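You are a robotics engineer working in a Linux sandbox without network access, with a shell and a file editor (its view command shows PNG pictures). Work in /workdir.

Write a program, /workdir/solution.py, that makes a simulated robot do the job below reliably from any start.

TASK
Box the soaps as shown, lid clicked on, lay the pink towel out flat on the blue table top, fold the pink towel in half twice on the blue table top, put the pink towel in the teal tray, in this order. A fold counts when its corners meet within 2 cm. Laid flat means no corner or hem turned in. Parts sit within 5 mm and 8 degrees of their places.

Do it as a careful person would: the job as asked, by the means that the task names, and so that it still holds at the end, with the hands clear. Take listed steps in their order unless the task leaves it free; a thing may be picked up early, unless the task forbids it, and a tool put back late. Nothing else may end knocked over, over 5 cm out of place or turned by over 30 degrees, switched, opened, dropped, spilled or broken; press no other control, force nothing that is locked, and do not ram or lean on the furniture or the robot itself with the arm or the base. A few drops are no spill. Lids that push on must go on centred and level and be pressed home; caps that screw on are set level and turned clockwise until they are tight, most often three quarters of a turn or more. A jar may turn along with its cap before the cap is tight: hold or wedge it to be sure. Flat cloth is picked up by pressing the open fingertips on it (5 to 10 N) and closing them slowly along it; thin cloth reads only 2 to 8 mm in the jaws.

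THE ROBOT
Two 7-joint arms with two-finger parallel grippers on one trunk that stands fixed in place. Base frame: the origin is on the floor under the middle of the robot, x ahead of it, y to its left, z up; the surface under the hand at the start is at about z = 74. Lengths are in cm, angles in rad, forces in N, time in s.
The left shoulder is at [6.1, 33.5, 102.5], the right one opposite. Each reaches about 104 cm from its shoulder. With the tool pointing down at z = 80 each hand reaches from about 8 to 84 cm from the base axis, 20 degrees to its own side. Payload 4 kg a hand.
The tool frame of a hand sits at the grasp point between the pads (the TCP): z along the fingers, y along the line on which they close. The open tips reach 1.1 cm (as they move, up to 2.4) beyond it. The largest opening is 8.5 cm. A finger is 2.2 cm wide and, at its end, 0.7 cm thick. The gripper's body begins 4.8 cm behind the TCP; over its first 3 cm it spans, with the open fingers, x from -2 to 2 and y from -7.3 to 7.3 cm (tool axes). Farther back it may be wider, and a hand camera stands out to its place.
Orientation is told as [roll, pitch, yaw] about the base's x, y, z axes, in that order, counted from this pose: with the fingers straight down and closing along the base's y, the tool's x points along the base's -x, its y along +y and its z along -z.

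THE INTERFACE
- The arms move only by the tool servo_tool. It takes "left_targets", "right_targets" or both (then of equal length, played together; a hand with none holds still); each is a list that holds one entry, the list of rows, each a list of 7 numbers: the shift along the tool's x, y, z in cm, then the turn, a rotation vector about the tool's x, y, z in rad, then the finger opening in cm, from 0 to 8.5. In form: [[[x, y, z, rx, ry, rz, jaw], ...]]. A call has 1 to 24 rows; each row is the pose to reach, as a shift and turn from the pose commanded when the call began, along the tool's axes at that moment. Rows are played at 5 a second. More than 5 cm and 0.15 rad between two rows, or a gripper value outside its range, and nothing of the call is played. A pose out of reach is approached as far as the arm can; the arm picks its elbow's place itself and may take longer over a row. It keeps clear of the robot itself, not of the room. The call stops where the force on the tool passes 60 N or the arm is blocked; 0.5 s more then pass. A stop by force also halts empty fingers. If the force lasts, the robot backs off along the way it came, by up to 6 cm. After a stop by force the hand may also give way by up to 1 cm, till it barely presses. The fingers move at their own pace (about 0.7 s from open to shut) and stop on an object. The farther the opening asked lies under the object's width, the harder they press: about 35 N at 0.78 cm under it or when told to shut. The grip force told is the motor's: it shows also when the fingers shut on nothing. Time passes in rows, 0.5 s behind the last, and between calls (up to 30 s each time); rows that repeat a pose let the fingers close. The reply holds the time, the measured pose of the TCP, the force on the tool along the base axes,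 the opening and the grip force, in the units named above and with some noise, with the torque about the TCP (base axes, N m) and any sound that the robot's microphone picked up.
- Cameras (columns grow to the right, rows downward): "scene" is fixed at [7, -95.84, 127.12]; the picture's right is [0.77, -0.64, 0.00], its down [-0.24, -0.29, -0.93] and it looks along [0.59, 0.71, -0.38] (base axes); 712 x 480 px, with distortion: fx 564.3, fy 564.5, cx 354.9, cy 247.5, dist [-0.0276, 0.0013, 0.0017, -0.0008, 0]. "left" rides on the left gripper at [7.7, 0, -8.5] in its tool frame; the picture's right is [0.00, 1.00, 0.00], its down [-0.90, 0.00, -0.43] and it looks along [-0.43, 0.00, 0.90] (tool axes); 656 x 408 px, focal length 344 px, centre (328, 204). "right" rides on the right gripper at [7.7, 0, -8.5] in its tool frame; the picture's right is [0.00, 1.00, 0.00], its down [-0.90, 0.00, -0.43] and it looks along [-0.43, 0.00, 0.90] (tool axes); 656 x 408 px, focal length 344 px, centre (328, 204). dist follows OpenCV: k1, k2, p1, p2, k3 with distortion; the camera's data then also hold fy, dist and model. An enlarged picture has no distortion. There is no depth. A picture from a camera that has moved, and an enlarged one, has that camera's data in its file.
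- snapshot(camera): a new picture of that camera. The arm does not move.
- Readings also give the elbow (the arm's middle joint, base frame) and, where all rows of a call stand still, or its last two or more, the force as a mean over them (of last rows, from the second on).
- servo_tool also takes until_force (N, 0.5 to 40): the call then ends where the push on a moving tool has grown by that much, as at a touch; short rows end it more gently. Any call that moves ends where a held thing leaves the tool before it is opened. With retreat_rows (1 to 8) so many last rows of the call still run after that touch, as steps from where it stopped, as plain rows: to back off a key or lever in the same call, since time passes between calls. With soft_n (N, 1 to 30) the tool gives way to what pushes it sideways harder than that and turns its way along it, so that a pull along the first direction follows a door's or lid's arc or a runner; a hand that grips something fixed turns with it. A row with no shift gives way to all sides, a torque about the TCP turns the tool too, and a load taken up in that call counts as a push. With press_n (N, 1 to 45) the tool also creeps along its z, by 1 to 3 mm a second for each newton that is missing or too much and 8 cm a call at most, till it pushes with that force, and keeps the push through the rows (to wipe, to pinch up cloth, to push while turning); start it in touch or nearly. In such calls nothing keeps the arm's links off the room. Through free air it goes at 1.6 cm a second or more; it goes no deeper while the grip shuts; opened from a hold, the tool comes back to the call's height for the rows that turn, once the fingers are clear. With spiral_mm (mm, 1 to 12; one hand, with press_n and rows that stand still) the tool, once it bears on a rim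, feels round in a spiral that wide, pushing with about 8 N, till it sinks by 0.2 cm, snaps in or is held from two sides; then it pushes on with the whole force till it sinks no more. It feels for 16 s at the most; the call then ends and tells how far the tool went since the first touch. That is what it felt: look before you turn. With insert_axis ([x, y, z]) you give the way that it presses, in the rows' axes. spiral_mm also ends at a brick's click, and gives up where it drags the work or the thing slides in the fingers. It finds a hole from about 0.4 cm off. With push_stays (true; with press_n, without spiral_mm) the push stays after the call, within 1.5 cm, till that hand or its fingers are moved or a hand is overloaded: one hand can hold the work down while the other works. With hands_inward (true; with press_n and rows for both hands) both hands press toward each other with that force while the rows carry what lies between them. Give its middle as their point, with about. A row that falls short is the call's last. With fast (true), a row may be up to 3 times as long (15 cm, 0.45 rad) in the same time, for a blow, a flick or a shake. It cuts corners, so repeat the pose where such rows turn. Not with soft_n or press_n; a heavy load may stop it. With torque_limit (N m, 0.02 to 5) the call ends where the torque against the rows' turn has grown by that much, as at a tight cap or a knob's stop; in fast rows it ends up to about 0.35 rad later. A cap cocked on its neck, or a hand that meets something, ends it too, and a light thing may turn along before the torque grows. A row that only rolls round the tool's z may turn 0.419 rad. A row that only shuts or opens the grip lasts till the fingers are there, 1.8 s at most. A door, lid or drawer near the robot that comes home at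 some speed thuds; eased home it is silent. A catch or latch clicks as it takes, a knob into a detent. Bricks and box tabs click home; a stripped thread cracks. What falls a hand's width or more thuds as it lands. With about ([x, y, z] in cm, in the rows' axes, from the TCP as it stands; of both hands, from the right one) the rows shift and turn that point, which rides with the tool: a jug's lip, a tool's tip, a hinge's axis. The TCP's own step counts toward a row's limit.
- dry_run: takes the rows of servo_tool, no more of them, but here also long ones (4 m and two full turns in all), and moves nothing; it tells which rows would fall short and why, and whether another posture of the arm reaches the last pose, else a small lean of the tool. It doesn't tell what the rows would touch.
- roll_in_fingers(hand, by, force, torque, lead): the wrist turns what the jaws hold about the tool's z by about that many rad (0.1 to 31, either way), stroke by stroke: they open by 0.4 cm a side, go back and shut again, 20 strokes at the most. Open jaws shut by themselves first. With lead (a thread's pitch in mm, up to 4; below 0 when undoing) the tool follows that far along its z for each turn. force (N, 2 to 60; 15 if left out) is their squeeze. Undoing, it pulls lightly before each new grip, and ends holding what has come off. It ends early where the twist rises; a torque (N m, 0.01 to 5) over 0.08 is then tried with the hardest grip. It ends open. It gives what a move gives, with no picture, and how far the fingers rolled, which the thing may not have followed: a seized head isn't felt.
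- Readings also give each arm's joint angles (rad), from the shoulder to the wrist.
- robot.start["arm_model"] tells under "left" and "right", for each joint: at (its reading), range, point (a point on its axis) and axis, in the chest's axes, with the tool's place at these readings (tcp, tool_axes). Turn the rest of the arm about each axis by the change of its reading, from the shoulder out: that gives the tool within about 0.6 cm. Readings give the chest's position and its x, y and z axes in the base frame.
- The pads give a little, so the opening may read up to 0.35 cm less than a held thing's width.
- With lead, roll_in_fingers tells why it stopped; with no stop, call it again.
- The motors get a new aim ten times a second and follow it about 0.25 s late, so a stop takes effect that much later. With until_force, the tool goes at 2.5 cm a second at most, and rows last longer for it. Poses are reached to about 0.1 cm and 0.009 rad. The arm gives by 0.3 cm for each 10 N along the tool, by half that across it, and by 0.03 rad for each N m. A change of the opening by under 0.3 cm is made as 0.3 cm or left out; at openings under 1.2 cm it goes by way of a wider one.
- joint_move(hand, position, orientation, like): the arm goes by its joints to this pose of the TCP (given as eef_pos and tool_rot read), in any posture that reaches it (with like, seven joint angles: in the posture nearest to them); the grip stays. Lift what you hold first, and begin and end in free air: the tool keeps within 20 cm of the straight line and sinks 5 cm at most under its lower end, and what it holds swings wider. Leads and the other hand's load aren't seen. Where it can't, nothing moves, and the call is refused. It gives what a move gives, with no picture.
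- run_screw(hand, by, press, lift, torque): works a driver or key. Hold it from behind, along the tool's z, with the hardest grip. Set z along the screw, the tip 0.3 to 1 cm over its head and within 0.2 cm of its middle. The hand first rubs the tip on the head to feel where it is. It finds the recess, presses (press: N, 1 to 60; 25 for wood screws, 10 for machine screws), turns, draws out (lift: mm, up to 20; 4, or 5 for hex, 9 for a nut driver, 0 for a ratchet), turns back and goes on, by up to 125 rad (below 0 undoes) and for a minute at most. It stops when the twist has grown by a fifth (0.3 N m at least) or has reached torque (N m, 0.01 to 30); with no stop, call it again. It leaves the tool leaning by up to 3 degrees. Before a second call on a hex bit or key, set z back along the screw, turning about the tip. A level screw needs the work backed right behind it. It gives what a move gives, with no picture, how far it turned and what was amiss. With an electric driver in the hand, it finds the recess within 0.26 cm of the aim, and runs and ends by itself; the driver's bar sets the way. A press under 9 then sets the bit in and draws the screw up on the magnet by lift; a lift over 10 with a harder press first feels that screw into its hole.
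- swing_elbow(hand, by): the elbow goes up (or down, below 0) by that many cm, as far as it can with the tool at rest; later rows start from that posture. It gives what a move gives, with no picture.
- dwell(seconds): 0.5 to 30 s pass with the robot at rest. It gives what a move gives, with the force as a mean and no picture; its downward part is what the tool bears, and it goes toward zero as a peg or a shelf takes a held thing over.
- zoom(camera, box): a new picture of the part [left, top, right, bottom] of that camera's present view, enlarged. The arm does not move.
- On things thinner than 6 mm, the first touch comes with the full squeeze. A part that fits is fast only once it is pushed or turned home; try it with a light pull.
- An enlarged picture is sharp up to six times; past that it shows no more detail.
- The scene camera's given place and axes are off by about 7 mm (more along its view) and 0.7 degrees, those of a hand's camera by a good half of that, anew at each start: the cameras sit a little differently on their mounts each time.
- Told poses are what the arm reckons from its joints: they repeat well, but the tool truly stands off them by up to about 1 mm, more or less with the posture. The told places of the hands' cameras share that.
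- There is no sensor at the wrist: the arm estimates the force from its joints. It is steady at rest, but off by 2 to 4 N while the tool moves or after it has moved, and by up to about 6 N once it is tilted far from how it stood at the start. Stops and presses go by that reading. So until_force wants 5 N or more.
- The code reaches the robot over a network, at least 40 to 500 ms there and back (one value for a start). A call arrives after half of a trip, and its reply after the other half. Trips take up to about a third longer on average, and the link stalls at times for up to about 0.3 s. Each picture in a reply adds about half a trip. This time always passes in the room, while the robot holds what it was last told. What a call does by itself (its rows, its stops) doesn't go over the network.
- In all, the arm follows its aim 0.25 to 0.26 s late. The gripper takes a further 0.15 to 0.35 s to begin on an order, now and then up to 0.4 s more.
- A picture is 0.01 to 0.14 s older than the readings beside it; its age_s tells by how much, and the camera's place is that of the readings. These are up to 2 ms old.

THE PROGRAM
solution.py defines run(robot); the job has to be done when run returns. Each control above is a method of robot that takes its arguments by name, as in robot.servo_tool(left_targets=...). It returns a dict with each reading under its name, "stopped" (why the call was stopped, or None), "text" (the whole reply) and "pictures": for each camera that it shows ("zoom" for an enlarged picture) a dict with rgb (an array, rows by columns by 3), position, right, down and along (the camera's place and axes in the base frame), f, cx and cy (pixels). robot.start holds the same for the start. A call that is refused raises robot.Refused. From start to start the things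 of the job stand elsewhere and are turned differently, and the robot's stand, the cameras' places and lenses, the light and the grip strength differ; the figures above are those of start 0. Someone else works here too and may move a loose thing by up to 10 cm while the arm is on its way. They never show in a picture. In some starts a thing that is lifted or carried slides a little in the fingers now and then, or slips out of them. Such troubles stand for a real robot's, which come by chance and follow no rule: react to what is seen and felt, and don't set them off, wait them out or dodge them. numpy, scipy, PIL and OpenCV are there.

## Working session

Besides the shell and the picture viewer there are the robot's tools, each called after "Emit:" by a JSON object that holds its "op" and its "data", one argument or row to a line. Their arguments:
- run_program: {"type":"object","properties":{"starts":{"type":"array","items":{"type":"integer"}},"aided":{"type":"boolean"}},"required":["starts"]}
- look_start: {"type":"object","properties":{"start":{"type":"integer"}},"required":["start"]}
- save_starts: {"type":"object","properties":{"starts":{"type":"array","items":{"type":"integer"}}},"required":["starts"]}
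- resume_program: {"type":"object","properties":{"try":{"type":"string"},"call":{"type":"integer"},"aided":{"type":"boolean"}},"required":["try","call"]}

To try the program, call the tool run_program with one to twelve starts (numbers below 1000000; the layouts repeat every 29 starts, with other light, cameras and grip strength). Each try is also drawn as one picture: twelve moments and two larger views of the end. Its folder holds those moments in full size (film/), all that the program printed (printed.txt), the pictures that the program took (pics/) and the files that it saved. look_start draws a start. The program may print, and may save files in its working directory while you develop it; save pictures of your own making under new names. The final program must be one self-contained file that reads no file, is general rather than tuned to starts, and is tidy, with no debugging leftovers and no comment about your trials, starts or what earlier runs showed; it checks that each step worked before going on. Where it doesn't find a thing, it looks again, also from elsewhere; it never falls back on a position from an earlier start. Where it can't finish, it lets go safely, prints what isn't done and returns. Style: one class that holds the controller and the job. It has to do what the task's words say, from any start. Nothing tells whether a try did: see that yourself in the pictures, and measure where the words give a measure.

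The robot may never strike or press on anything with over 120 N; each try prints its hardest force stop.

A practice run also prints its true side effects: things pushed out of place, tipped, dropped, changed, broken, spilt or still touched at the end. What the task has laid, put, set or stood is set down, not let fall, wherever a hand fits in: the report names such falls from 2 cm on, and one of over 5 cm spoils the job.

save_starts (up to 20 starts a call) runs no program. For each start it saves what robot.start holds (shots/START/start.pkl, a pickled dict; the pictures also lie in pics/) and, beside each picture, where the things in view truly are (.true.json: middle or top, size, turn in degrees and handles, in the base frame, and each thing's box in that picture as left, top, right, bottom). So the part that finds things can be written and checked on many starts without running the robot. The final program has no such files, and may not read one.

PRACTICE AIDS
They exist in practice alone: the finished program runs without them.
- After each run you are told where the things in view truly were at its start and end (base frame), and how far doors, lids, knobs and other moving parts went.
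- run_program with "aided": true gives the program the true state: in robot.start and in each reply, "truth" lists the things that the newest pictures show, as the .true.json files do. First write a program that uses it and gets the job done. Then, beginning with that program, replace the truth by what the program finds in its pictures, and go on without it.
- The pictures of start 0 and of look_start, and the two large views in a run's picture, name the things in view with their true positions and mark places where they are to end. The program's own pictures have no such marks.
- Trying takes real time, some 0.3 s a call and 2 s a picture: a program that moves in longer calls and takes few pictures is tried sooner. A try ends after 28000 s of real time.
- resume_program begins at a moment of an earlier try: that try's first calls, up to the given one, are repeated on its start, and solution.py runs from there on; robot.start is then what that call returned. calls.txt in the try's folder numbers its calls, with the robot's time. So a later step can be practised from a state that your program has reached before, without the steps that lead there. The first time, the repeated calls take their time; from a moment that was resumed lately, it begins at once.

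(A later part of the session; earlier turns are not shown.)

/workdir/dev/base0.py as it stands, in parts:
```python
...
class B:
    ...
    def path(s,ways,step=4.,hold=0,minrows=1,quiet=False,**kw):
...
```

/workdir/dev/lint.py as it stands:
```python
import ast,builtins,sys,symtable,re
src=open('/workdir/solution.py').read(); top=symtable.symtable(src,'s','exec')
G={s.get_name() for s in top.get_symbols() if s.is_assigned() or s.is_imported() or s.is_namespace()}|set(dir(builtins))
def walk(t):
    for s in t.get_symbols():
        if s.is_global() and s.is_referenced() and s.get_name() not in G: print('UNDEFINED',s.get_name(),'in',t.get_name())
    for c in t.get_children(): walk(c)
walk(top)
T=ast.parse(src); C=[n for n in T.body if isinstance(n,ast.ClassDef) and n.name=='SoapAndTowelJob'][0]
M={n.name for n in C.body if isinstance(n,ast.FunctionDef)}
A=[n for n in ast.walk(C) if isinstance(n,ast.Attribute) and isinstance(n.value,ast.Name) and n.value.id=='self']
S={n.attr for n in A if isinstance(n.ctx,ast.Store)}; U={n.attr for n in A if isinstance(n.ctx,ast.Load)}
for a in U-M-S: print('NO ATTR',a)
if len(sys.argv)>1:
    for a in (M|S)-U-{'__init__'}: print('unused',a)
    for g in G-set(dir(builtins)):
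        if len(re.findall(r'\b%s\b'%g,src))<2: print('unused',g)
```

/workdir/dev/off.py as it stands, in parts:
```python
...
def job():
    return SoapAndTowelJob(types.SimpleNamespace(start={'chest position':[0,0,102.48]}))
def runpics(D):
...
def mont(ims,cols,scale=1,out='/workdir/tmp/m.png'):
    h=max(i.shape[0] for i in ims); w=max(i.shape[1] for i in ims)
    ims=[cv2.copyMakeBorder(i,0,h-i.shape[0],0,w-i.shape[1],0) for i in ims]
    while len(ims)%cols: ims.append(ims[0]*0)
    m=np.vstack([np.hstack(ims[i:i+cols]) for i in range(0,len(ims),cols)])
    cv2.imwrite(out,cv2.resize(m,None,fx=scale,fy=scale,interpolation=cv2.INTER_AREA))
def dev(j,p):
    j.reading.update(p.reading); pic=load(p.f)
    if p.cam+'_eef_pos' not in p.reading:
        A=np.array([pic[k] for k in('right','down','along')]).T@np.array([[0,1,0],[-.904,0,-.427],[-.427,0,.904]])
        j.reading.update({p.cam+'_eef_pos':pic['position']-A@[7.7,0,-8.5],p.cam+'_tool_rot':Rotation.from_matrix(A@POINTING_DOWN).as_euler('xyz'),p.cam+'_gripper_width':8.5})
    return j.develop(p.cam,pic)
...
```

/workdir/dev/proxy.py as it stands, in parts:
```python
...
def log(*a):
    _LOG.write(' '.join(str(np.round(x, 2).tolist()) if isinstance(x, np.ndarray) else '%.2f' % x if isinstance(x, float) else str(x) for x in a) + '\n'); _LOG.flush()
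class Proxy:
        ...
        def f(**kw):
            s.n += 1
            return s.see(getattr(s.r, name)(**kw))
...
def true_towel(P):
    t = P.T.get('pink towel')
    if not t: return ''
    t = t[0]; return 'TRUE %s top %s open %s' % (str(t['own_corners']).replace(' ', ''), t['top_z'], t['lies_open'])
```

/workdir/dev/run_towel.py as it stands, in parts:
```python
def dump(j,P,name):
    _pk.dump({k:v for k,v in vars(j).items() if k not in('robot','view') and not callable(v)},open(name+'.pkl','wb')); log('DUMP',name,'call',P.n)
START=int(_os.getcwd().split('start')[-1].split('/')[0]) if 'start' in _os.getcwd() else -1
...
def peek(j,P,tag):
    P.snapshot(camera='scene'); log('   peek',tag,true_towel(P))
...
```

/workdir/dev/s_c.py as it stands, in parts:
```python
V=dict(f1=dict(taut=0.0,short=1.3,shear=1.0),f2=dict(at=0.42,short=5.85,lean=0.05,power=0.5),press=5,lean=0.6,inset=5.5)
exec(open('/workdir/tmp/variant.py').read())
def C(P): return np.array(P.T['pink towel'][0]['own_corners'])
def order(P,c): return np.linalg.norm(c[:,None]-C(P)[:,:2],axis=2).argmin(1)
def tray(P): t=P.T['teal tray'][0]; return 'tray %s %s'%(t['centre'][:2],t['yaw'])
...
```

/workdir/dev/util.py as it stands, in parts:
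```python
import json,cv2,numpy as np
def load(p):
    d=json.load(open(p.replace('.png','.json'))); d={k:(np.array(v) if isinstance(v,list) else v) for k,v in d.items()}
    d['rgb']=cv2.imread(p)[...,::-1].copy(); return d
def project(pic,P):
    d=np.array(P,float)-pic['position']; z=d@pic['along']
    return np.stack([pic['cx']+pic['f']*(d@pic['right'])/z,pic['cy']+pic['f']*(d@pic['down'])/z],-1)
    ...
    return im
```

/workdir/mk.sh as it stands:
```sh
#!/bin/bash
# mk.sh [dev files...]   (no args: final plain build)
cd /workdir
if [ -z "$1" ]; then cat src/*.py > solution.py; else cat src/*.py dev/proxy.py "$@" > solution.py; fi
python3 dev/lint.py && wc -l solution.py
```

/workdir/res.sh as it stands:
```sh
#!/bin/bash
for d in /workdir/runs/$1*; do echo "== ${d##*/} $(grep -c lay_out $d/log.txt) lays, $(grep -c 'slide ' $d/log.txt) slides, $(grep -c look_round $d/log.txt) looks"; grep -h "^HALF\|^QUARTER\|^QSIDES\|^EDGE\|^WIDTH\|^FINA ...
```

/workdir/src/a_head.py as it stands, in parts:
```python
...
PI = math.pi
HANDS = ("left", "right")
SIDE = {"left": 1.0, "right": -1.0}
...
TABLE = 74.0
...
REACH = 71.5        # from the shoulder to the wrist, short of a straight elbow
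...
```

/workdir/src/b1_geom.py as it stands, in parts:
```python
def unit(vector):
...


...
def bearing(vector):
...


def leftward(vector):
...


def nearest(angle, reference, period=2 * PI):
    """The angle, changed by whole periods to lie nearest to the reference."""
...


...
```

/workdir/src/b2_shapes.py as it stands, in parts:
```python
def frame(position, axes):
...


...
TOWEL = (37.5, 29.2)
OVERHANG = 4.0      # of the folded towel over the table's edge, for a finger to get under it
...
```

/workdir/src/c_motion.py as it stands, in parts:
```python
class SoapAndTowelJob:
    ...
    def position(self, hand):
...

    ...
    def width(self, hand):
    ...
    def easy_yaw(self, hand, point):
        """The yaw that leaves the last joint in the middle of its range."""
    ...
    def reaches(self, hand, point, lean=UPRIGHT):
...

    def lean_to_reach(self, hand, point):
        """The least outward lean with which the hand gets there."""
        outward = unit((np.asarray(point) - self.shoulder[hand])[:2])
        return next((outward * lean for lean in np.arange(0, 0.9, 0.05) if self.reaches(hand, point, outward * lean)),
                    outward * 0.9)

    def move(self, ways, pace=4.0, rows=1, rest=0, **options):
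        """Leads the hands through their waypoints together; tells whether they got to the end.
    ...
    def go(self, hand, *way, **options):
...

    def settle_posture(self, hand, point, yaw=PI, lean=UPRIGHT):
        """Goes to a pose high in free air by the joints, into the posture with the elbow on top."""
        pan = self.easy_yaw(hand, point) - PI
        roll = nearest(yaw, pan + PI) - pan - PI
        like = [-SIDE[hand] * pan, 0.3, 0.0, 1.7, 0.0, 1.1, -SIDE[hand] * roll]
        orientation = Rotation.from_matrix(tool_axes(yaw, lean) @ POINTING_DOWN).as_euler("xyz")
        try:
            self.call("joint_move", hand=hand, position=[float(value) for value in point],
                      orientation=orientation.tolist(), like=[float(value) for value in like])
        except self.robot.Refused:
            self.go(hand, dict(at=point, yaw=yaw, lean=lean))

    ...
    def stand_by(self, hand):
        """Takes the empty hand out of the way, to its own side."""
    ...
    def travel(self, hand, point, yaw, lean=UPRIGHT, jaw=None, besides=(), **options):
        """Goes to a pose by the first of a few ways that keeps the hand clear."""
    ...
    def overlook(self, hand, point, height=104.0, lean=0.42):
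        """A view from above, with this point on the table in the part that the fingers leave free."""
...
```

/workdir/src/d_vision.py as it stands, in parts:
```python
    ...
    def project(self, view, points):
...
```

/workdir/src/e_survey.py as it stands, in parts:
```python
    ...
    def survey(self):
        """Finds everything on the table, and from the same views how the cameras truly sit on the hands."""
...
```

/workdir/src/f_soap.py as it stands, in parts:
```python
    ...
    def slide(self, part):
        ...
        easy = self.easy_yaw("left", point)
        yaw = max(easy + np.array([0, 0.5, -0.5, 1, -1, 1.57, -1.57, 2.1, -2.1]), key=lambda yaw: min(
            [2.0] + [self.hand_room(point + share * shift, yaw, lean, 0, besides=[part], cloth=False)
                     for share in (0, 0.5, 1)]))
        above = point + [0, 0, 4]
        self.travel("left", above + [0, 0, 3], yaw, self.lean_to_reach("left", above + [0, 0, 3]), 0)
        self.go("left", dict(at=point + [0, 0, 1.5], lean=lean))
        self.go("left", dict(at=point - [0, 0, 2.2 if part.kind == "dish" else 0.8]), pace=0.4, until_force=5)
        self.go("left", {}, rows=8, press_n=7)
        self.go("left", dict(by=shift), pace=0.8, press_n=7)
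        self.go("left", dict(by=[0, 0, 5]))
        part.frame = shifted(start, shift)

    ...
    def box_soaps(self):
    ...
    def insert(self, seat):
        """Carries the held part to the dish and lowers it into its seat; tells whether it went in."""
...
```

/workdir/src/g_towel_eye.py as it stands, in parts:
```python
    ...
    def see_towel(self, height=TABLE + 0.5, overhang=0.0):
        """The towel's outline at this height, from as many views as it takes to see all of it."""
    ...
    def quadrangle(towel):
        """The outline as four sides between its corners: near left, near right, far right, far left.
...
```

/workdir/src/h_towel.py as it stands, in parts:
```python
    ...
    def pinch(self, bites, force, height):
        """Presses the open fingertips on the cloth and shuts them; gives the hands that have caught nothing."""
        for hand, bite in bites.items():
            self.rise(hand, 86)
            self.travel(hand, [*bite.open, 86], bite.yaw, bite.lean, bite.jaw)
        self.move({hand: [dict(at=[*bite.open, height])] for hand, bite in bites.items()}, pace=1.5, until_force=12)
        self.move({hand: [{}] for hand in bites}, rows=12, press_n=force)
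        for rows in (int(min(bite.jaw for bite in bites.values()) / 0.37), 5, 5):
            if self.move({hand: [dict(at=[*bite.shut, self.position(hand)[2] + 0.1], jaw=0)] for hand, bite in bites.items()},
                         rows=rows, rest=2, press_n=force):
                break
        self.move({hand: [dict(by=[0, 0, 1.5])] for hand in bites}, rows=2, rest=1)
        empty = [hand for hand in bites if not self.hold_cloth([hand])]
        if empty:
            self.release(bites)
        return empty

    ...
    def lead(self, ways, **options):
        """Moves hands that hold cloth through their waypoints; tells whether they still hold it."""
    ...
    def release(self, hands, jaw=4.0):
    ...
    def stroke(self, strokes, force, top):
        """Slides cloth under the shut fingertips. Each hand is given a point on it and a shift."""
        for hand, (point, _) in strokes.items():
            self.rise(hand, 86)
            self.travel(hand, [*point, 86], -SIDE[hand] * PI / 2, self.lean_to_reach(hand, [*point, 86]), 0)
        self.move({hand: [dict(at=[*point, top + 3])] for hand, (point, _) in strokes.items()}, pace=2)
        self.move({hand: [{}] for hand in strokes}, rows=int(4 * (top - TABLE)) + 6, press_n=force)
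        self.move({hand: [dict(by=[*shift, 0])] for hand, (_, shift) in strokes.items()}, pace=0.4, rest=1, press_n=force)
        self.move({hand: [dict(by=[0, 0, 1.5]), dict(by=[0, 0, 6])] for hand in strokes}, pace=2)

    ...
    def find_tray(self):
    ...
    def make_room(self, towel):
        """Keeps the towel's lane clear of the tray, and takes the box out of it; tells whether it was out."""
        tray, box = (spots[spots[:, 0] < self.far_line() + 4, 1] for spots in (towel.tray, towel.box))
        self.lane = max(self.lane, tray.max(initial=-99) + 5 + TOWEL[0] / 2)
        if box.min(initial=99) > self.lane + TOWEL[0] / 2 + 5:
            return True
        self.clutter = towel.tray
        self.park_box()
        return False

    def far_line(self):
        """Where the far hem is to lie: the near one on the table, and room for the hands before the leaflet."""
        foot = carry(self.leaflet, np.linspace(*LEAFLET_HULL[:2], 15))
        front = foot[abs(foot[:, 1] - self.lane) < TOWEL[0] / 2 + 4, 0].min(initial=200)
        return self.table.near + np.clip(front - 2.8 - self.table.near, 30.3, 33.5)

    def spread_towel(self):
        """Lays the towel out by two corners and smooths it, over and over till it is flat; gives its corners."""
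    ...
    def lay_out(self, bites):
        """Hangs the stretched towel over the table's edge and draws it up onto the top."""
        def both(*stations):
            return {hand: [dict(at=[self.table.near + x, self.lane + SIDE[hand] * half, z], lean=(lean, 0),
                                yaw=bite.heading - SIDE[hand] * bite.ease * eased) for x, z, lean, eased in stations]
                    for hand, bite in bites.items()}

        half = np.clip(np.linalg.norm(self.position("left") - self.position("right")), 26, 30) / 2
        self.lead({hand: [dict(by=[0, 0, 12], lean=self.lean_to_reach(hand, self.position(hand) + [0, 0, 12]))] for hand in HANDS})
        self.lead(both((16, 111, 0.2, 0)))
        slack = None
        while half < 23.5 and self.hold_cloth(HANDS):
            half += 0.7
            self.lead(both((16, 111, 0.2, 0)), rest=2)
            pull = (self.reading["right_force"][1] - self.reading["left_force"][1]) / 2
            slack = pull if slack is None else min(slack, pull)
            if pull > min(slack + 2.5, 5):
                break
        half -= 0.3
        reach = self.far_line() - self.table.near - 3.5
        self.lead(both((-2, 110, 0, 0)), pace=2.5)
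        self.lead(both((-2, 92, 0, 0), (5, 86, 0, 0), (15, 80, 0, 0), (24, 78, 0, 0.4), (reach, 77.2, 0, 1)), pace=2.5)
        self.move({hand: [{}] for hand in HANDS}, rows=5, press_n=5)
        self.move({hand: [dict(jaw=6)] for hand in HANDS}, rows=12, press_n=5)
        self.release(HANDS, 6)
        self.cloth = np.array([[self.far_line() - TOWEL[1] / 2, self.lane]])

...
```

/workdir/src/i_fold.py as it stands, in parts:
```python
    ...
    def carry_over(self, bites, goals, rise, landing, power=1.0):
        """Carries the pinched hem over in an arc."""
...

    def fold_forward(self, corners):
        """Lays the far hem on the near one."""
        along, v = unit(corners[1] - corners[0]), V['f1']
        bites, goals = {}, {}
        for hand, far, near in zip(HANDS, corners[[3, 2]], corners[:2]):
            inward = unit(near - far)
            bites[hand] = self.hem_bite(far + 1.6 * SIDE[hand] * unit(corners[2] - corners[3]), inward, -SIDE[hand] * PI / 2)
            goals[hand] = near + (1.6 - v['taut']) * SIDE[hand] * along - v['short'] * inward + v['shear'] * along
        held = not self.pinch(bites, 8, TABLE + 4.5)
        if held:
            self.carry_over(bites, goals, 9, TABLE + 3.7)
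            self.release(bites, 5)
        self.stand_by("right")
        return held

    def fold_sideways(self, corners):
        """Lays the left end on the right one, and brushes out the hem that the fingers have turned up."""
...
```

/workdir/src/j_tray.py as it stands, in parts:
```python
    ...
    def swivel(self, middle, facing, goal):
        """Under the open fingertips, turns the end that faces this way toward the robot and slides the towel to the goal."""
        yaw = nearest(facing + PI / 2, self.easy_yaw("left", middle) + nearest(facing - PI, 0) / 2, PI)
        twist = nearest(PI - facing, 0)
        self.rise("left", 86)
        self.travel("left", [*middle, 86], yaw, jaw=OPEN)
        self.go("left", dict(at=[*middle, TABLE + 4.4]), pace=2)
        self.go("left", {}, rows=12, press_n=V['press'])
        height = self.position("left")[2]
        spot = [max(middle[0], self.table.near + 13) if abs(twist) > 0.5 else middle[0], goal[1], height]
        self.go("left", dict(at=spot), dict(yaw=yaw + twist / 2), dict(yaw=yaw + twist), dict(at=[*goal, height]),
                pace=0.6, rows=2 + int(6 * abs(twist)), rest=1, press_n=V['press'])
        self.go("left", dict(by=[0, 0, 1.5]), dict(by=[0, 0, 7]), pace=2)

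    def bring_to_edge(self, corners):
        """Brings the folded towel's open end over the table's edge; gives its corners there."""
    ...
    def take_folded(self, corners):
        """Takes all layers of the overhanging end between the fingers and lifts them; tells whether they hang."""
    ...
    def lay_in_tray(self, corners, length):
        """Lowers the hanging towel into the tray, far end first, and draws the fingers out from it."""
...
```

```bash
cd /workdir && grep -h "^TRY\|^     [TF]\|!\|Error" runs/037*/log.txt | sed 's/, /,/g' | cut -c1-170
```

```text
     True l z79.47 w4.52 F[-0.9,0.2,-1.7] r z79.51 w4.49 F[-0.8,-0.2,1.5]
     True l z76.42 w4.60 F[-2.4,1.8,8.8] r z77.70 w4.49 F[-0.2,-0.5,2.0]
     True l z76.67 w0.31 F[-3.9,1.5,6.9] r z76.70 w0.00 F[-1.5,0.0,7.3]
TRY 7.50 False [0.27,0.0] [0.27,0.0] TRUE [[56.0,33.4,79.3],[45.9,-1.8,74.7],[73.6,-6.7,74.3],[71.2,30.4,75.1]] top 79.5 open 0.82
     True l z79.47 w5.69 F[0.1,-0.7,0.0] r z79.48 w5.50 F[-1.4,-1.2,1.2]
     True l z76.29 w5.54 F[-1.6,1.0,6.2] r z77.87 w5.50 F[-0.3,0.6,2.1]
     True l z76.69 w0.43 F[-1.1,-3.9,8.1] r z76.76 w0.08 F[-0.1,1.5,6.7]
TRY 7.50 True [0.43,0.0] [0.43,0.0] TRUE [[53.9,34.4,79.9],[43.7,0.3,74.7],[72.5,-7.0,74.3],[71.4,30.3,74.3]] top 79.9 open 0.82
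     True r z79.44 w4.56 F[-1.0,-1.8,2.1]
     True r z77.52 w4.56 F[-0.2,0.0,3.0]
     True r z76.67 w0.16 F[-1.7,-0.2,6.7]
TRY 7.50 False [0.16] [0.16] TRUE [[53.1,35.0,75.9],[45.8,-0.4,78.2],[72.5,-7.0,74.3],[71.6,30.2,74.3]] top 78.2 open 0.85
     True l z79.54 w4.49 F[-0.5,-0.1,-1.5] r z79.39 w4.52 F[0.1,-1.3,1.7]
     True l z76.44 w4.56 F[-5.1,-0.6,11.5] r z76.68 w4.52 F[-0.8,-0.7,1.4]
     True l z76.64 w0.31 F[-3.1,0.3,11.2] r z76.66 w0.31 F[-2.1,1.6,11.0]
TRY 11 False [0.31,0.27] [0.31,0.27] TRUE [[54.3,33.9,79.0],[46.4,-0.5,79.8],[71.8,-7.1,74.3],[71.8,30.2,74.3]] top 79.8 open 0.85
     True l z79.53 w5.54 F[-0.6,0.7,0.2] r z79.46 w5.50 F[0.5,-0.2,0.3]
     True l z76.05 w5.69 F[-1.0,0.4,11.5] r z76.36 w5.50 F[-1.0,-0.6,4.8]
     True l z76.44 w0.39 F[-4.0,-0.9,10.8] r z76.64 w0.43 F[-1.3,2.0,11.2]
TRY 11 True [0.39,0.39] [0.39,0.39] TRUE [[51.4,33.7,79.8],[42.9,-0.9,78.1],[69.9,-7.4,74.3],[73.6,29.7,74.3]] top 79.8 open 0.82
```

```bash
cd /workdir; cat > tmp/a.py <<'E'
exec(open('/workdir/dev/off.py').read())
ims=[]
for D in sorted(glob.glob('/workdir/runs/033*')):
    j=job(); vars(j).update(pickle.load(open(D+'/boxed.pkl','rb'))); j.leaflet=None
    P=[p for p in runpics(D) if p.cam=='left' and p.n>140 and abs(p.reading['left_eef_pos'][2]-90)<1][:2]
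    for p in P:
        t=[t for t in p.truth or [] if t['name']=='pink towel'][0]; v=dev(j,p); C=np.array(t['own_corners']); c=C[C[:,1].argmin()]
        u=j.project(v,c).astype(int); im=cv2.copyMakeBorder(cv2.imread(p.f),99,99,99,99,0)[u[1]+99-75:u[1]+99+35,u[0]+99-75:u[0]+99+35]; im=cv2.resize(im,None,fx=3,fy=3,interpolation=cv2.INTER_CUBIC)
        for q in C: w=(j.project(v,q)-u+75.5)*3; cv2.circle(im,(int(w[0]),int(w[1])),2,(0,255,0),-1)
        ims.append(im)
mont(ims[0::2]+ims[1::2],4,1)
E
python3 tmp/a.py
```

```text
(no output)
```

View /workdir/tmp/m.png

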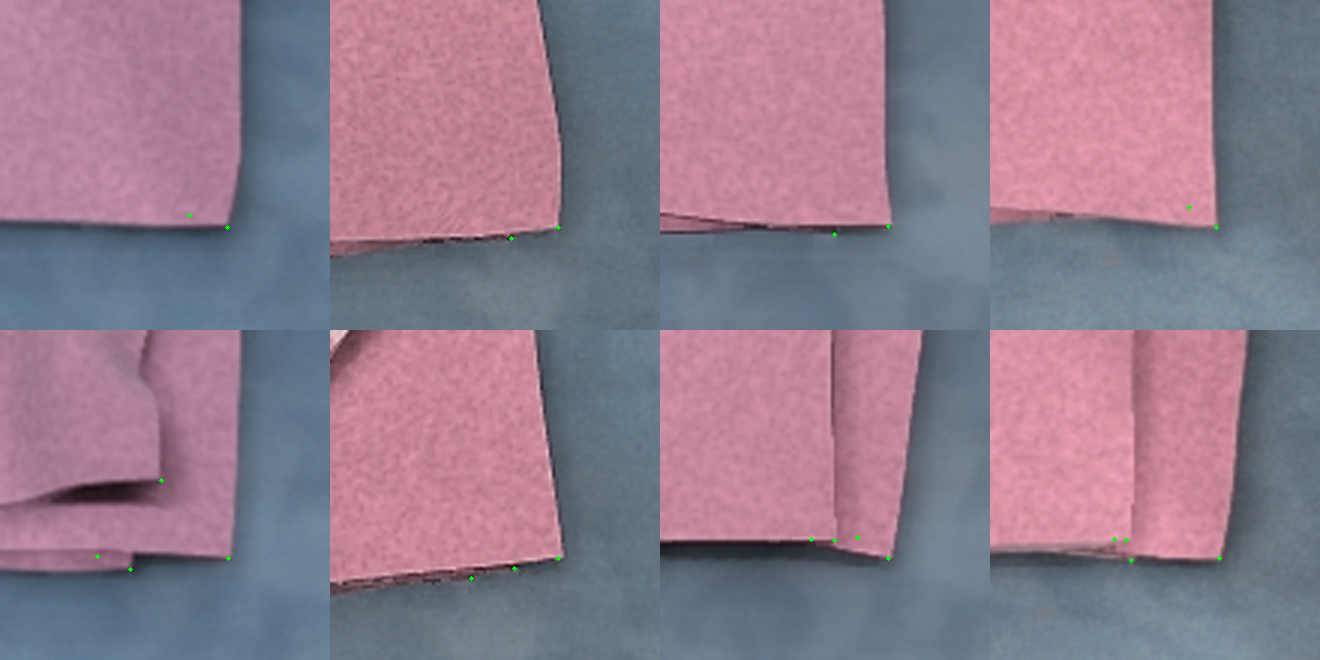

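```bash
cd /workdir && cat > dev/ed.py <<'E'
def sub(p,a,b):
    p='/workdir/src/'+[f for f in __import__('os').listdir('/workdir/src') if f.startswith(p)][0]
    s=open(p).read(); assert s.count(a)==1,(p,s.count(a),a); open(p,'w').write(s.replace(a,b))
E
python3 - <<'E'
import sys; sys.path.insert(0,'/workdir/dev')
from ed import sub
sub('c_','''    def settle_posture(''','''    def bear_down(self, hands, force):
        """Lets the hands sink till they rest on something; gives the reading that means this force there."""
        force += max(0.0, *(self.reading[hand + "_force"][2] - 1 for hand in hands))
        for _ in range(8):
            before = {hand: self.position(hand)[2] for hand in hands}
            self.move({hand: [{}] for hand in hands}, rows=7, press_n=force)
            if all(before[hand] - self.position(hand)[2] < 0.2 for hand in hands):
                break
        return force

    def settle_posture(''')
sub('c_','''    def lean_to_reach(''','''    def drawn_in(self, hand, point, lean):
        """The point, moved level toward the shoulder as far as the hand needs to get there."""
        inward = np.array([*unit((self.shoulder[hand] - point)[:2]), 0])
        return next((point + inward * step for step in np.arange(0, 6, 0.5) if self.reaches(hand, point + inward * step, lean)), point)

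    def lean_to_reach(''')
sub('f_','''        self.go("left", {}, rows=8, press_n=7)
        self.go("left", dict(by=shift), pace=0.8, press_n=7)
''','''        self.go("left", dict(by=shift), pace=0.8, press_n=self.bear_down(["left"], 6))
''')
sub('h_','''self.travel(hand, [*bite.open, 86], bite.yaw, bite.lean, bite.jaw)''','''self.travel(hand, self.drawn_in(hand, [*bite.open, 86], bite.lean), bite.yaw, bite.lean, bite.jaw)''')
sub('h_','''        self.move({hand: [{}] for hand in bites}, rows=12, press_n=force)
''','''        force = self.bear_down(bites, force)
''')
sub('h_','''        self.move({hand: [{}] for hand in strokes}, rows=int(4 * (top - TABLE)) + 6, press_n=force)
''','''        force = self.bear_down(strokes, force)
''')
sub('h_','''        self.move({hand: [{}] for hand in HANDS}, rows=5, press_n=5)
        self.move({hand: [dict(jaw=6)] for hand in HANDS}, rows=12, press_n=5)
''','''        self.move({hand: [dict(jaw=6)] for hand in HANDS}, rows=12, press_n=self.bear_down(HANDS, 5))
''')
sub('h_','''tray.max(initial=-99) + 5 + TOWEL[0] / 2''','''tray.max(initial=-99) + 4 + TOWEL[0] / 2''')
sub('h_','''        """Where the far hem is to lie: the near one on the table, and room for the hands before the leaflet."""''','''        """Where the far hem is to lie: the near one on the table, the hands clear of the leaflet and within reach."""''')
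sub('h_','''        return self.table.near + np.clip(front - 2.8 - self.table.near, 30.3, 33.5)''','''        x, y, _ = self.shoulder["right"]
        reach = x + math.sqrt(REACH ** 2 - (self.lane - TOWEL[0] / 2 - y) ** 2) - 4
        return self.table.near + np.clip(min(front - 2.8, reach) - self.table.near, 30.3, 33.5)''')
sub('i_','''            goals[hand] = near''','''            self.lean_along_hem(hand, bites[hand], along)
            goals[hand] = near''')
sub('i_','''    def fold_forward(''','''    def lean_along_hem(self, hand, bite, along):
        """Leans the hand out along the hem, which leaves the bite as it is, till it reaches there."""
        step = 0.04 * along * np.sign(along @ (bite.open - self.shoulder[hand][:2]))
        for _ in range(7):
            if not self.reaches(hand, [*bite.open, TABLE + 3], bite.lean):
                bite.lean, bite.open, bite.shut = bite.lean + step, bite.open - 2.2 * step, bite.shut - 2.2 * step

    def fold_forward(''')
sub('j_','''        self.go("left", {}, rows=12, press_n=V['press'])
''','''        force = self.bear_down(["left"], 5)
''')
sub('j_','''rest=1, press_n=V['press'])''','''rest=1, press_n=force)''')
E
sed -i 's/f1=dict(taut=0.0,short=1.3,shear=1.0),f2=dict(at=0.42,short=5.85/f1=dict(taut=0.6,short=1.3,shear=1.0),f2=dict(at=0.42,short=5.1/' dev/s_c.py
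cat > dev/s_p.py <<'E'
def STAGES(j,P,stage):
    V['peek']=lambda tag: peek(j,P,tag)
    def cs(): P.snapshot(camera='left'); return C(P)[k]
    def nudge_test(tag,point,way,jaw,force,shift,top,hand='left'):
        A=cs(); b=Record(open=point,shut=point,jaw=jaw,lean=np.zeros(2),yaw=nearest(bearing(way)+PI/2,j.easy_yaw(hand,point),PI))
        e=j.pinch({hand:b},force,top+3.2); w=j.width(hand)
        if not e:
            j.go(hand,dict(by=[0,0,1.5]),rest=1); B=cs()
            j.go(hand,dict(by=[*shift,0]),dict(by=[0,0,-2.6]),pace=0.6); j.go(hand,dict(jaw=jaw),rows=8,rest=1); j.release([hand],jaw)
        else: B=A
        j.overlook('left',point,95); E=C(P)[k]
        log('NUDGE',tag,jaw,force,shift,'w',w,'rose',(B-A)[:,2],'moved',(E-A)[:,:2])
    j.lane=4; j.tray=j.tray
    c=j.spread_towel(); k=order(P,c); dump(j,P,'flat'); log('FLAT',C(P)[k],j.lane,j.far_line())
    j.fold_forward(c)
    s=j.quadrangle(j.see_towel(75.1)); c=s.corners; dump(j,P,'half'); T=C(P)[k,:2]; log('HALF left',T[3]-T[0],'right',T[2]-T[1],'sides',s.sides)
    X,Y=np.eye(2)
    for n,way,jaw,force in ((3,X,3.0,4),(2,Y,3.0,4),(3,Y,4.0,4),(2,X,4.0,7),(3,X,2.2,7)):
        T=C(P)[k,:2]; sgn=1 if n==2 else -1
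        p=T[n]+(X*(jaw/2+1.2)+sgn*Y*2.0 if way is X else X*2.0+sgn*Y*(jaw/2+1.2))
        nudge_test('half%d%s'%(n,'XY'[way is Y]),p,way,jaw,force,np.array([-1.0,0]) if T[n,0]>T[3-n,0] else np.array([1.0,0]),75.2)
    s=j.quadrangle(j.see_towel(75.1)); c=s.corners; T=C(P)[k,:2]; log('HALF left',T[3]-T[0],'right',T[2]-T[1],'sides',s.sides)
    j.fold_sideways(c); j.see_towel(75.6); T=C(P)[k,:2]; log('QUARTER',T-T[1]); dump(j,P,'quarter')
    for way,jaw,force in ((Y,3.0,4),(Y,4.0,4),(X,3.0,6),(Y,4.0,7)):
        T=C(P)[k,:2]; d=T[1]-T[0]; d=d if np.linalg.norm(d)>.7 else np.array([0,1.])
        nudge_test('quarter'+'XY'[way is Y],T[0]+X*4+Y*(jaw/2+1.5),way,jaw,force,d,76.4)
E
./mk.sh dev/run_towel.py dev/s_c.py dev/s_p.py
```

```text
1586 solution.py
```

Emit:
{"op": "resume_program", "data": {
  "try": "036_start12",
  "call": 179,
  "aided": true
}}

```text
start 12: the program ran to its end; ended at 749 s after 205 calls; force stops 0; side effects: none; picture: runs/038_start12/film.png
truly, at the start (base frame, cm): soap dish middle [65.5, 40.0, 75.1], turned -88.0 degrees; drain grid middle [49.5, 37.3, 75.4], turned -93.0 degrees; green soap middle [52.3, 54.3, 75.2], turned 109.0 degrees; green soap middle [46.6, 25.6, 75.2], turned 39.0 degrees; soap dish lid middle [76.7, 45.8, 75.4], turned 78.0 degrees; pink towel middle [58.8, 10.5, 76.1], its own corners [[67.1, 15.8, 74.3], [63.0, 2.2, 74.3], [64.7, -2.4, 76.2], [53.7, 20.8, 75.6]], 29% lying open; blue table top top [74.2, 7.0, 74.0], turned -90.0 degrees; towel tray top [59.9, -27.5, 74.4], turned -116.0 degrees; teal tray middle [59.9, -27.5, 75.7], turned -116.0 degrees
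truly, at the end (base frame, cm): soap dish middle [56.3, 43.5, 75.1], turned 180.0 degrees; soap dish lid middle [56.3, 43.5, 76.6], turned 0.0 degrees; pink towel middle [44.9, 1.4, 75.3], its own corners [[39.0, -8.6, 74.5], [39.2, -5.7, 74.8], [37.6, -6.6, 74.2], [37.1, -4.8, 74.9]], 28% lying open; blue table top top [74.2, 7.0, 74.0], turned -90.0 degrees; towel tray top [59.9, -27.5, 74.4], turned -116.0 degrees; teal tray middle [59.9, -27.5, 75.7], turned -116.0 degrees; orange tub middle [51.2, -75.5, 76.0], turned -90.0 degrees
```

```bash
cd /workdir && W=200 ./res.sh 038 "NUDGE\|FLAT\|!\|pinch.*t\]"
```

```text
== 038_start12 1 lays, 0 slides, 0 looks
FLAT [[39.6,29.3,74.4],[39.6,-7.9,74.3],[69.2,-7.7,74.3],[69.1,30.0,74.3]] 10.75 69.55
HALF left [-1.5,-0.8] right [-0.3,-0.6] sides [38.06,14.99,38.53,14.75]
NUDGE half3X 3.00 4 [1.0,0.0] w 0.74 rose [0.1,0.0,0.0,2.0] moved [[0.2,0.2],[0.0,0.1],[0.0,0.1],[1.2,0.5]]
   ! #85 row 3 (left hand): the held thing left the tool; the comman
#87 511s pinch  -> [left] l [41.3,-5.6,87.2,3.1] w4.02 F[0.3,-0.2,-1.2] r [45.9,-38.0,98.9,3.1] w8.50 F[0.3,-0.6,0.8]
NUDGE half2Y 3.00 4 [1.0,0.0] w 4.02 rose [0.0,0.0,0.0,0.0] moved [[-0.6,-0.5],[-0.2,-0.5],[0.1,-0.4],[-0.7,-0.7]]
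NUDGE half3Y 4.00 4 [1.0,0.0] w 0.62 rose [-0.1,0.0,0.0,1.2] moved [[3.1,1.4],[-1.0,2.2],[-1.0,2.3],[0.1,0.3]]
NUDGE half2X 4.00 7 [1.0,0.0] w 0.39 rose [0.0,0.0,0.7,0.0] moved [[-0.1,0.0],[-1.0,0.6],[1.1,1.0],[0.1,0.3]]
   ! #126 row 3 (left hand): the held thing left the tool; the comman
#128 595s pinch  -> [left] l [41.6,27.2,87.3,1.6] w4.02 F[-0.9,1.5,-1.3] r [45.9,-38.0,98.9,3.1] w8.50 F[-0.2,-0.9,1.1]
NUDGE half3X 2.20 7 [1.0,0.0] w 4.02 rose [0.0,0.0,0.0,0.0] moved [[-0.4,0.1],[0.0,0.0],[0.0,0.0],[0.1,0.7]]
HALF left [-2.9,-0.9] right [2.1,0.0] sides [36.13,12.92,38.14,14.67]
QUARTER [[3.2,-0.8],[0.0,0.0],[1.7,0.4],[1.6,-2.1]]
   ! #155 row 3 (left hand): the held thing left the tool; the comman
#157 660s pinch  -> [left] l [44.6,-3.3,87.8,3.1] w4.02 F[0.3,-0.1,-1.4] r [45.9,-38.0,98.9,3.1] w8.50 F[-1.5,-0.4,1.7]
NUDGE quarterY 3.00 4 [-3.2,0.8] w 4.02 rose [0.0,0.0,0.0,0.0] moved [[-0.5,-0.1],[0.0,-0.1],[-0.2,0.1],[-0.2,-0.3]]
NUDGE quarterY 4.00 4 [-2.7,0.8] w 0.47 rose [0.7,-0.2,0.0,0.1] moved [[-2.9,1.6],[-0.1,-0.2],[-0.2,-0.3],[-0.3,-0.4]]
NUDGE quarterX 3.00 6 [0.1,-1.0] w 0.43 rose [1.8,0.2,0.1,1.4] moved [[0.0,-1.2],[0.2,-0.3],[0.3,-0.3],[0.2,0.0]]
NUDGE quarterY 4.00 7 [0.0,1.0] w 0.51 rose [1.8,0.0,0.0,0.0] moved [[-0.1,1.2],[0.1,-0.5],[0.2,-0.1],[0.3,-0.3]]
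END 23:04:59 749.00 713.65
```

```bash
cd /workdir; awk '/spread_towel/{f=1} f' runs/038_start12/log.txt | grep "spread_towel\|pinch\|TRUE\|!" | head -4 | sed 's/, /,/g; s/ F\[[^]]*\]//g' | cut -c1-170; cat > tmp/a.py <<'E'
exec(open('/workdir/dev/off.py').read())
ims=[]
for D in ['038_start12','036_start0','036_start13','036_start9']:
    D='/workdir/runs/'+D; P=runpics(D); k=[i for i,p in enumerate(P) if p.cam=='scene' and p.n][0]; p=P[k]
    t=[t for t in p.truth if t['name']=='pink towel'][0]; c=load(p.f); C=np.array(t['own_corners'])
    for q in (C[C[:,1].argmax()],C[C[:,1].argmin()]):
        q=(q+[2,0,1]-c['position'])@np.array([c[k] for k in('right','down','along')]).T; x,y=np.int32([c['cx'],c['cy']]+c['f']*q[:2]/q[2])
        ims.append(cv2.resize(cv2.copyMakeBorder(cv2.imread(p.f),50,50,50,50,0)[y+10:y+90,x+10:x+90],None,fx=4,fy=4,interpolation=cv2.INTER_CUBIC))
mont(ims[::2]+ims[1::2],4,1)
E
python3 tmp/a.py
```

```text
#47 408s spread_towel  -> [[39.1,29.6],[39.1,-8.3],[69.5,-7.8],[69.1,30.1]] 
 #55 430s pinch  -> [] l [67.0,28.5,77.4,4.7] w0.27 r [67.6,-6.4,77.5,1.6] w0.23
   peek over TRUE [[40.4,28.5,76.1],[40.5,-9.8,75.6],[39.8,-7.9,74.3],[40.2,29.6,74.4]] top 76.7 open 0.51
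      TRUE [[38.8,28.8,74.9],[39.3,-8.4,74.9],[39.6,-7.8,74.3],[40.3,29.6,74.3]] top 76.2 open 0.52
```

View /workdir/tmp/m.png

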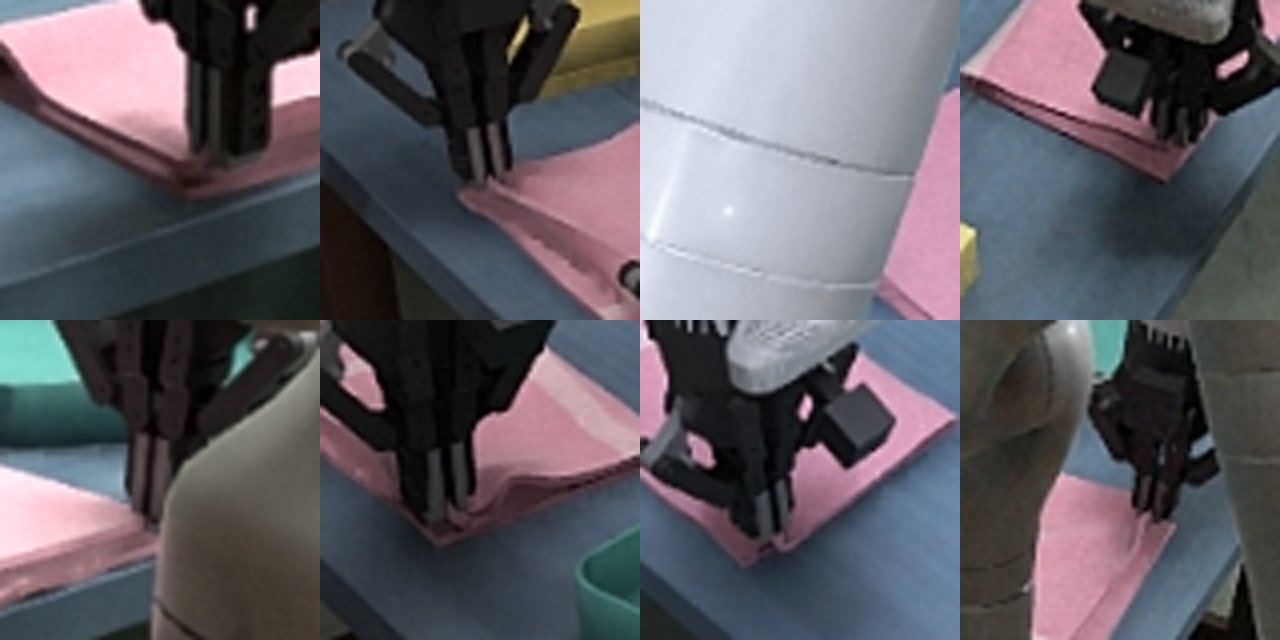

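```bash
cd /workdir && python3 - <<'E'
import sys; sys.path.insert(0,'/workdir/dev')
from ed import sub
s=open('src/i_fold.py').read()
s+='''
    def top_bite(self, hand, point, line):
        """A bite along this line with both fingers on the cloth, which catches the top layer alone."""
        return Record(open=point, shut=point, jaw=4.0, lean=np.zeros(2),
                      yaw=nearest(bearing(line) + PI / 2, self.easy_yaw(hand, point), PI))

    def shift_top(self, hand, point, line, shift, top):
        """Picks the top layer up at this point and sets it down that much further on."""
        if not self.pinch({hand: self.top_bite(hand, point, line)}, 6, top + 3.2):
            self.lead({hand: [dict(by=[*shift, 0]), dict(by=[0, 0, -1.0])]}, pace=0.5, rest=1)
            self.go(hand, dict(jaw=4.0), rows=8)
            self.release([hand])

    def unfold(self):
        """Turns the top layers back, so that the towel can be laid out anew."""
        shape = self.quadrangle(self.see_towel(TABLE + 1.2))
        if shape.sides.max() < 0.8 * TOWEL[0]:
            start, end = np.array([0.3, 0.7]) @ shape.corners[[[1, 2], [0, 3]]]
            self.turn_back({"left": (start, unit(end - start))}, TOWEL[0], TABLE + 2.4)
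            shape = self.quadrangle(self.see_towel(TABLE + 1.2))
        if shape.sides.min() < 0.8 * TOWEL[1]:
            along = unit(shape.corners[1] - shape.corners[0])
            self.turn_back({hand: (corner + 3 * SIDE[hand] * along, leftward(along))
                            for hand, corner in zip(HANDS, shape.corners)}, TOWEL[1], TABLE + 1.2)

    def turn_back(self, hems, span, top):
        """Each hand takes the top layer behind a point of its hem and lays it open, this far across."""
        for depth in (3.5, 5.0):
            bites = {hand: self.top_bite(hand, point + depth * inward, inward) for hand, (point, inward) in hems.items()}
            if not self.pinch(bites, 6, top + 3.2):
                goals = {hand: point + (span - depth) * inward for hand, (point, inward) in hems.items()}
                self.carry_over(bites, goals, 0.32 * span, top + 2.5)
                self.go_on = self.move({hand: [dict(jaw=3.5), dict(by=[0, 0, 0.5]), dict(by=[*4 * inward, 0])] for hand, (_, inward) in hems.items()}, rows=3)
                self.release(bites)
                break
        self.stand_by("right")
'''.replace("self.go_on = ","")
open('src/i_fold.py','w').write(s)
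E
cat > dev/s_d.py <<'E'
def STAGES(j,P,stage):
    V['peek']=lambda tag: None
    f=j.see_towel; n=[0]
    def g(*a):
        n[0]+=1
        if n[0]>30: raise RuntimeError('enough')
        return f(*a)
    j.see_towel=g
    def four(tag):
        T=C(P)[k,:2]; d=np.linalg.norm(T[:,None]-T,axis=2).max(); log(tag,'gap %.2f'%d,'outer',T[0]-T[1],'low-in',T[2]-T[1],'up-in',T[3]-T[1],'at',T[1]); return T
    def close(p): j.overlook('left',p+[0,-3],92)
    j.survey(); j.stand_by('right'); j.box_soaps(); dump(j,P,'boxed')
    for cycle in range(2):
        V['f1']=dict(taut=0.6,short=1.6,shear=(0,0.5)[(START+cycle)%2]); V['f2']['short']=5.6
        c=j.spread_towel(); dump(j,P,'flat%d'%cycle); k=order(P,c); F=C(P)[k,:2]
        if not j.fold_forward(c): continue
        s=j.quadrangle(j.see_towel(75.1)); c=s.corners; T=C(P)[k,:2]; log('HALF',V['f1']['shear'],'left',T[3]-T[0],'right',T[2]-T[1],'crept',(T-F)[:2],'sides',s.sides)
        j.overlook('left',c[0]+[0,3],92); close(c[1])
        j.fold_sideways(c); log('WIDTH',j.width('left'))
        s=j.quadrangle(j.see_towel(75.6)); c=s.corners; dump(j,P,'quarter%d'%cycle); close(c[1]); T=four('QUARTER')
        for i in range(2):
            d=T[1:].mean(0)-T[0]
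            if np.linalg.norm(d)<0.6 or np.linalg.norm(d)>6: break
            j.shift_top('left',T[0]+[3.2,2.2],[1,0],d,76.4); close(c[1]); T=four('QNUDGED %s'%np.round(d,1).tolist())
        if cycle==0: j.unfold(); log('UNFOLDED')
    c=j.quadrangle(j.see_towel(75.6)).corners
    j.find_tray(); j.stand_by('right')
    c,l=j.bring_to_edge(c); dump(j,P,'edge'); four('EDGE near %.1f'%j.table.near)
    V['peek']=lambda tag: peek(j,P,tag)
    if j.take_folded(c):
        log('WIDTH',j.width('right')); j.lay_in_tray(c,l)
    j.overlook('right',j.tray.frame[:2,3],104); log(true_towel(P),tray(P)); T=four('FINAL'); j.overlook('right',T[0]+[0,3],92)
E
python3 - <<'E'
import sys; sys.path.insert(0,'/workdir/dev')
from ed import sub
sub('j_',"/ 2 - V['inset']\n        end = OVERHANG + 1.5 - length / 2","/ 2 - V['inset'] - 0.8\n        end = OVERHANG + 2.3 - length / 2")
E
sed -i 's/\^QSIDES/^QSIDES\\|^QNUD\\|^UNF/' res.sh; ./mk.sh dev/run_towel.py dev/s_c.py dev/s_d.py
```

```text
1628 solution.py
```

Emit:
{"op": "run_program", "data": {
  "starts": [14,15,3,10],
  "aided": true
}}

```text
start 14: the program ran to its end; ended at 725 s after 341 calls; force stops 0; side effects: none; picture: runs/039_start14/film.png
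truly, at the start (base frame, cm): soap dish middle [56.3, 9.5, 75.1], turned -4.0 degrees; drain grid middle [61.5, 23.7, 75.4], turned -128.0 degrees; green soap middle [43.5, 27.2, 75.2], turned -32.0 degrees; green soap middle [48.8, -5.3, 75.2], turned 148.0 degrees; soap dish lid middle [77.7, 17.8, 75.4], turned -94.0 degrees; pink towel middle [57.8, -16.5, 76.1], its own corners [[66.7, -13.1, 74.3], [61.8, -25.7, 74.3], [61.2, -31.3, 74.3], [54.6, -4.7, 74.9]], 30% lying open; blue table top top [74.2, -13.0, 74.0], turned -90.0 degrees; towel tray top [58.6, -43.1, 74.4], turned -95.0 degrees; teal tray middle [58.6, -43.1, 75.7], turned -95.0 degrees
truly, at the end (base frame, cm): soap dish lid middle [56.3, 41.0, 76.6], turned 0.0 degrees; pink towel middle [60.1, 4.4, 74.6], its own corners [[60.8, 17.7, 74.3], [68.1, -17.4, 74.3], [41.9, -7.6, 74.3], [56.2, 27.0, 75.1]], 75% lying open; blue table top top [74.2, -13.0, 74.0], turned -90.0 degrees; towel tray top [58.6, -43.1, 74.4], turned -95.0 degrees; teal tray middle [58.6, -43.1, 75.7], turned -95.0 degrees
, in far_line
    reach = x + math.sqrt(REACH ** 2 - (self.lane - TOWEL[0] / 2 - y) ** 2) - 4
                ~~~~~~~~~^^^^^^^^^^^^^^^^^^^^^^^^^^^^^^^^^^^^^^^^^^^^^^^^^^
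ValueError: math domain error

start 15: the program ran to its end; ended at 1165 s after 494 calls; force stops 0; side effects: none; picture: runs/039_start15/film.png
truly, at the start (base frame, cm): soap dish middle [57.9, 23.0, 75.1], turned 24.0 degrees; drain grid middle [51.9, 37.1, 75.4], turned 162.0 degrees; green soap middle [43.8, 51.2, 75.2], turned -14.0 degrees; green soap middle [44.0, 18.6, 75.2], turned -168.0 degrees; soap dish lid middle [77.2, 27.8, 75.4], turned 21.0 degrees; pink towel middle [50.8, -2.3, 76.1], its own corners [[60.6, -3.9, 74.3], [50.2, -12.1, 74.3], [48.0, -16.4, 75.5], [53.6, 7.9, 75.7]], 30% lying open; blue table top top [64.2, 2.0, 74.0], turned -90.0 degrees; towel tray top [47.6, -31.7, 74.4], turned -102.0 degrees; leaflet middle [76.7, -6.0, 87.3], turned -87.0 degrees; teal tray middle [47.6, -31.7, 75.7], turned -102.0 degrees
truly, at the end (base frame, cm): soap dish middle [46.3, 36.5, 75.1], turned 0.0 degrees; soap dish lid middle [46.3, 36.5, 76.6], turned 0.0 degrees; pink towel middle [47.7, -30.5, 75.7], its own corners [[43.3, -20.7, 76.5], [40.9, -22.6, 74.7], [41.6, -22.3, 75.1], [40.3, -22.2, 75.0]], 28% lying open; blue table top top [64.2, 2.0, 74.0], turned -90.0 degrees; towel tray top [47.6, -31.7, 74.4], turned -102.0 degrees; teal tray middle [47.6, -31.7, 75.7], turned -102.0 degrees; leaflet middle [76.7, -6.0, 87.3], turned -87.0 degrees

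start 3: the program ran to its end; ended at 338 s after 186 calls; force stops 0; side effects: none; picture: runs/039_start3/film.png
truly, at the start (base frame, cm): soap dish middle [58.4, 34.0, 75.1], turned -172.0 degrees; drain grid middle [43.0, 15.1, 75.4], turned -10.0 degrees; green soap middle [39.2, 32.8, 75.2], turned 73.0 degrees; green soap middle [57.3, 7.3, 75.2], turned 68.0 degrees; soap dish lid middle [62.9, 20.8, 75.4], turned -5.0 degrees; pink towel middle [50.4, -8.6, 76.0], its own corners [[60.0, -7.3, 74.4], [51.7, -18.3, 74.3], [49.3, -22.9, 76.1], [50.3, 3.7, 74.5]], 29% lying open; blue table top top [69.2, -8.0, 74.0], turned -90.0 degrees; towel tray top [58.1, -39.5, 74.4], turned -99.0 degrees; teal tray middle [58.1, -39.5, 75.7], turned -99.0 degrees
truly, at the end (base frame, cm): soap dish middle [58.2, 31.3, 75.1], turned -166.0 degrees; soap dish lid middle [58.2, 31.3, 76.6], turned 13.0 degrees; pink towel middle [50.4, -8.6, 76.0], its own corners [[60.0, -7.3, 74.4], [51.7, -18.3, 74.3], [49.3, -22.9, 76.1], [50.3, 3.7, 74.5]], 29% lying open; blue table top top [69.2, -8.0, 74.0], turned -90.0 degrees; towel tray top [58.1, -39.5, 74.4], turned -99.0 degrees; teal tray middle [58.1, -39.5, 75.7], turned -99.0 degrees
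 try: r = f(*a, **k)
             ~^^^^^^^^^
  File "solution.py", line 916, in install
    raise RuntimeError(f"the {name} does not sit in its place")
RuntimeError: the lid does not sit in its place

start 10: the program ran to its end; ended at 947 s after 412 calls; force stops 0; side effects: none; picture: runs/039_start10/film.png
truly, at the start (base frame, cm): soap dish middle [49.9, 9.6, 75.1], turned 175.0 degrees; drain grid middle [43.2, 29.6, 75.4], turned 52.0 degrees; green soap middle [38.1, 41.1, 75.2], turned -5.0 degrees; green soap middle [34.0, 12.2, 75.2], turned -77.0 degrees; soap dish lid middle [68.5, 29.1, 75.4], turned -77.0 degrees; pink towel middle [54.6, -10.9, 76.0], its own corners [[64.3, -8.4, 74.3], [58.9, -20.2, 74.3], [60.9, -23.4, 75.3], [47.5, 0.6, 75.6]], 31% lying open; blue table top top [64.2, -8.0, 74.0], turned -90.0 degrees; towel tray top [50.7, -44.8, 74.4], turned -93.0 degrees; leaflet middle [80.3, -9.8, 87.3], turned -90.0 degrees; teal tray middle [50.7, -44.8, 75.7], turned -93.0 degrees
truly, at the end (base frame, cm): soap dish middle [46.4, 35.8, 75.1], turned 180.0 degrees; soap dish lid middle [46.4, 35.8, 76.6], turned 0.0 degrees; pink towel middle [50.3, -44.3, 75.7], its own corners [[42.7, -37.1, 76.4], [40.6, -38.0, 74.7], [41.3, -37.4, 75.3], [41.2, -37.5, 75.9]], 26% lying open; blue table top top [64.2, -8.0, 74.0], turned -90.0 degrees; towel tray top [50.7, -44.8, 74.4], turned -93.0 degrees; teal tray middle [50.7, -44.8, 75.7], turned -93.0 degrees
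```

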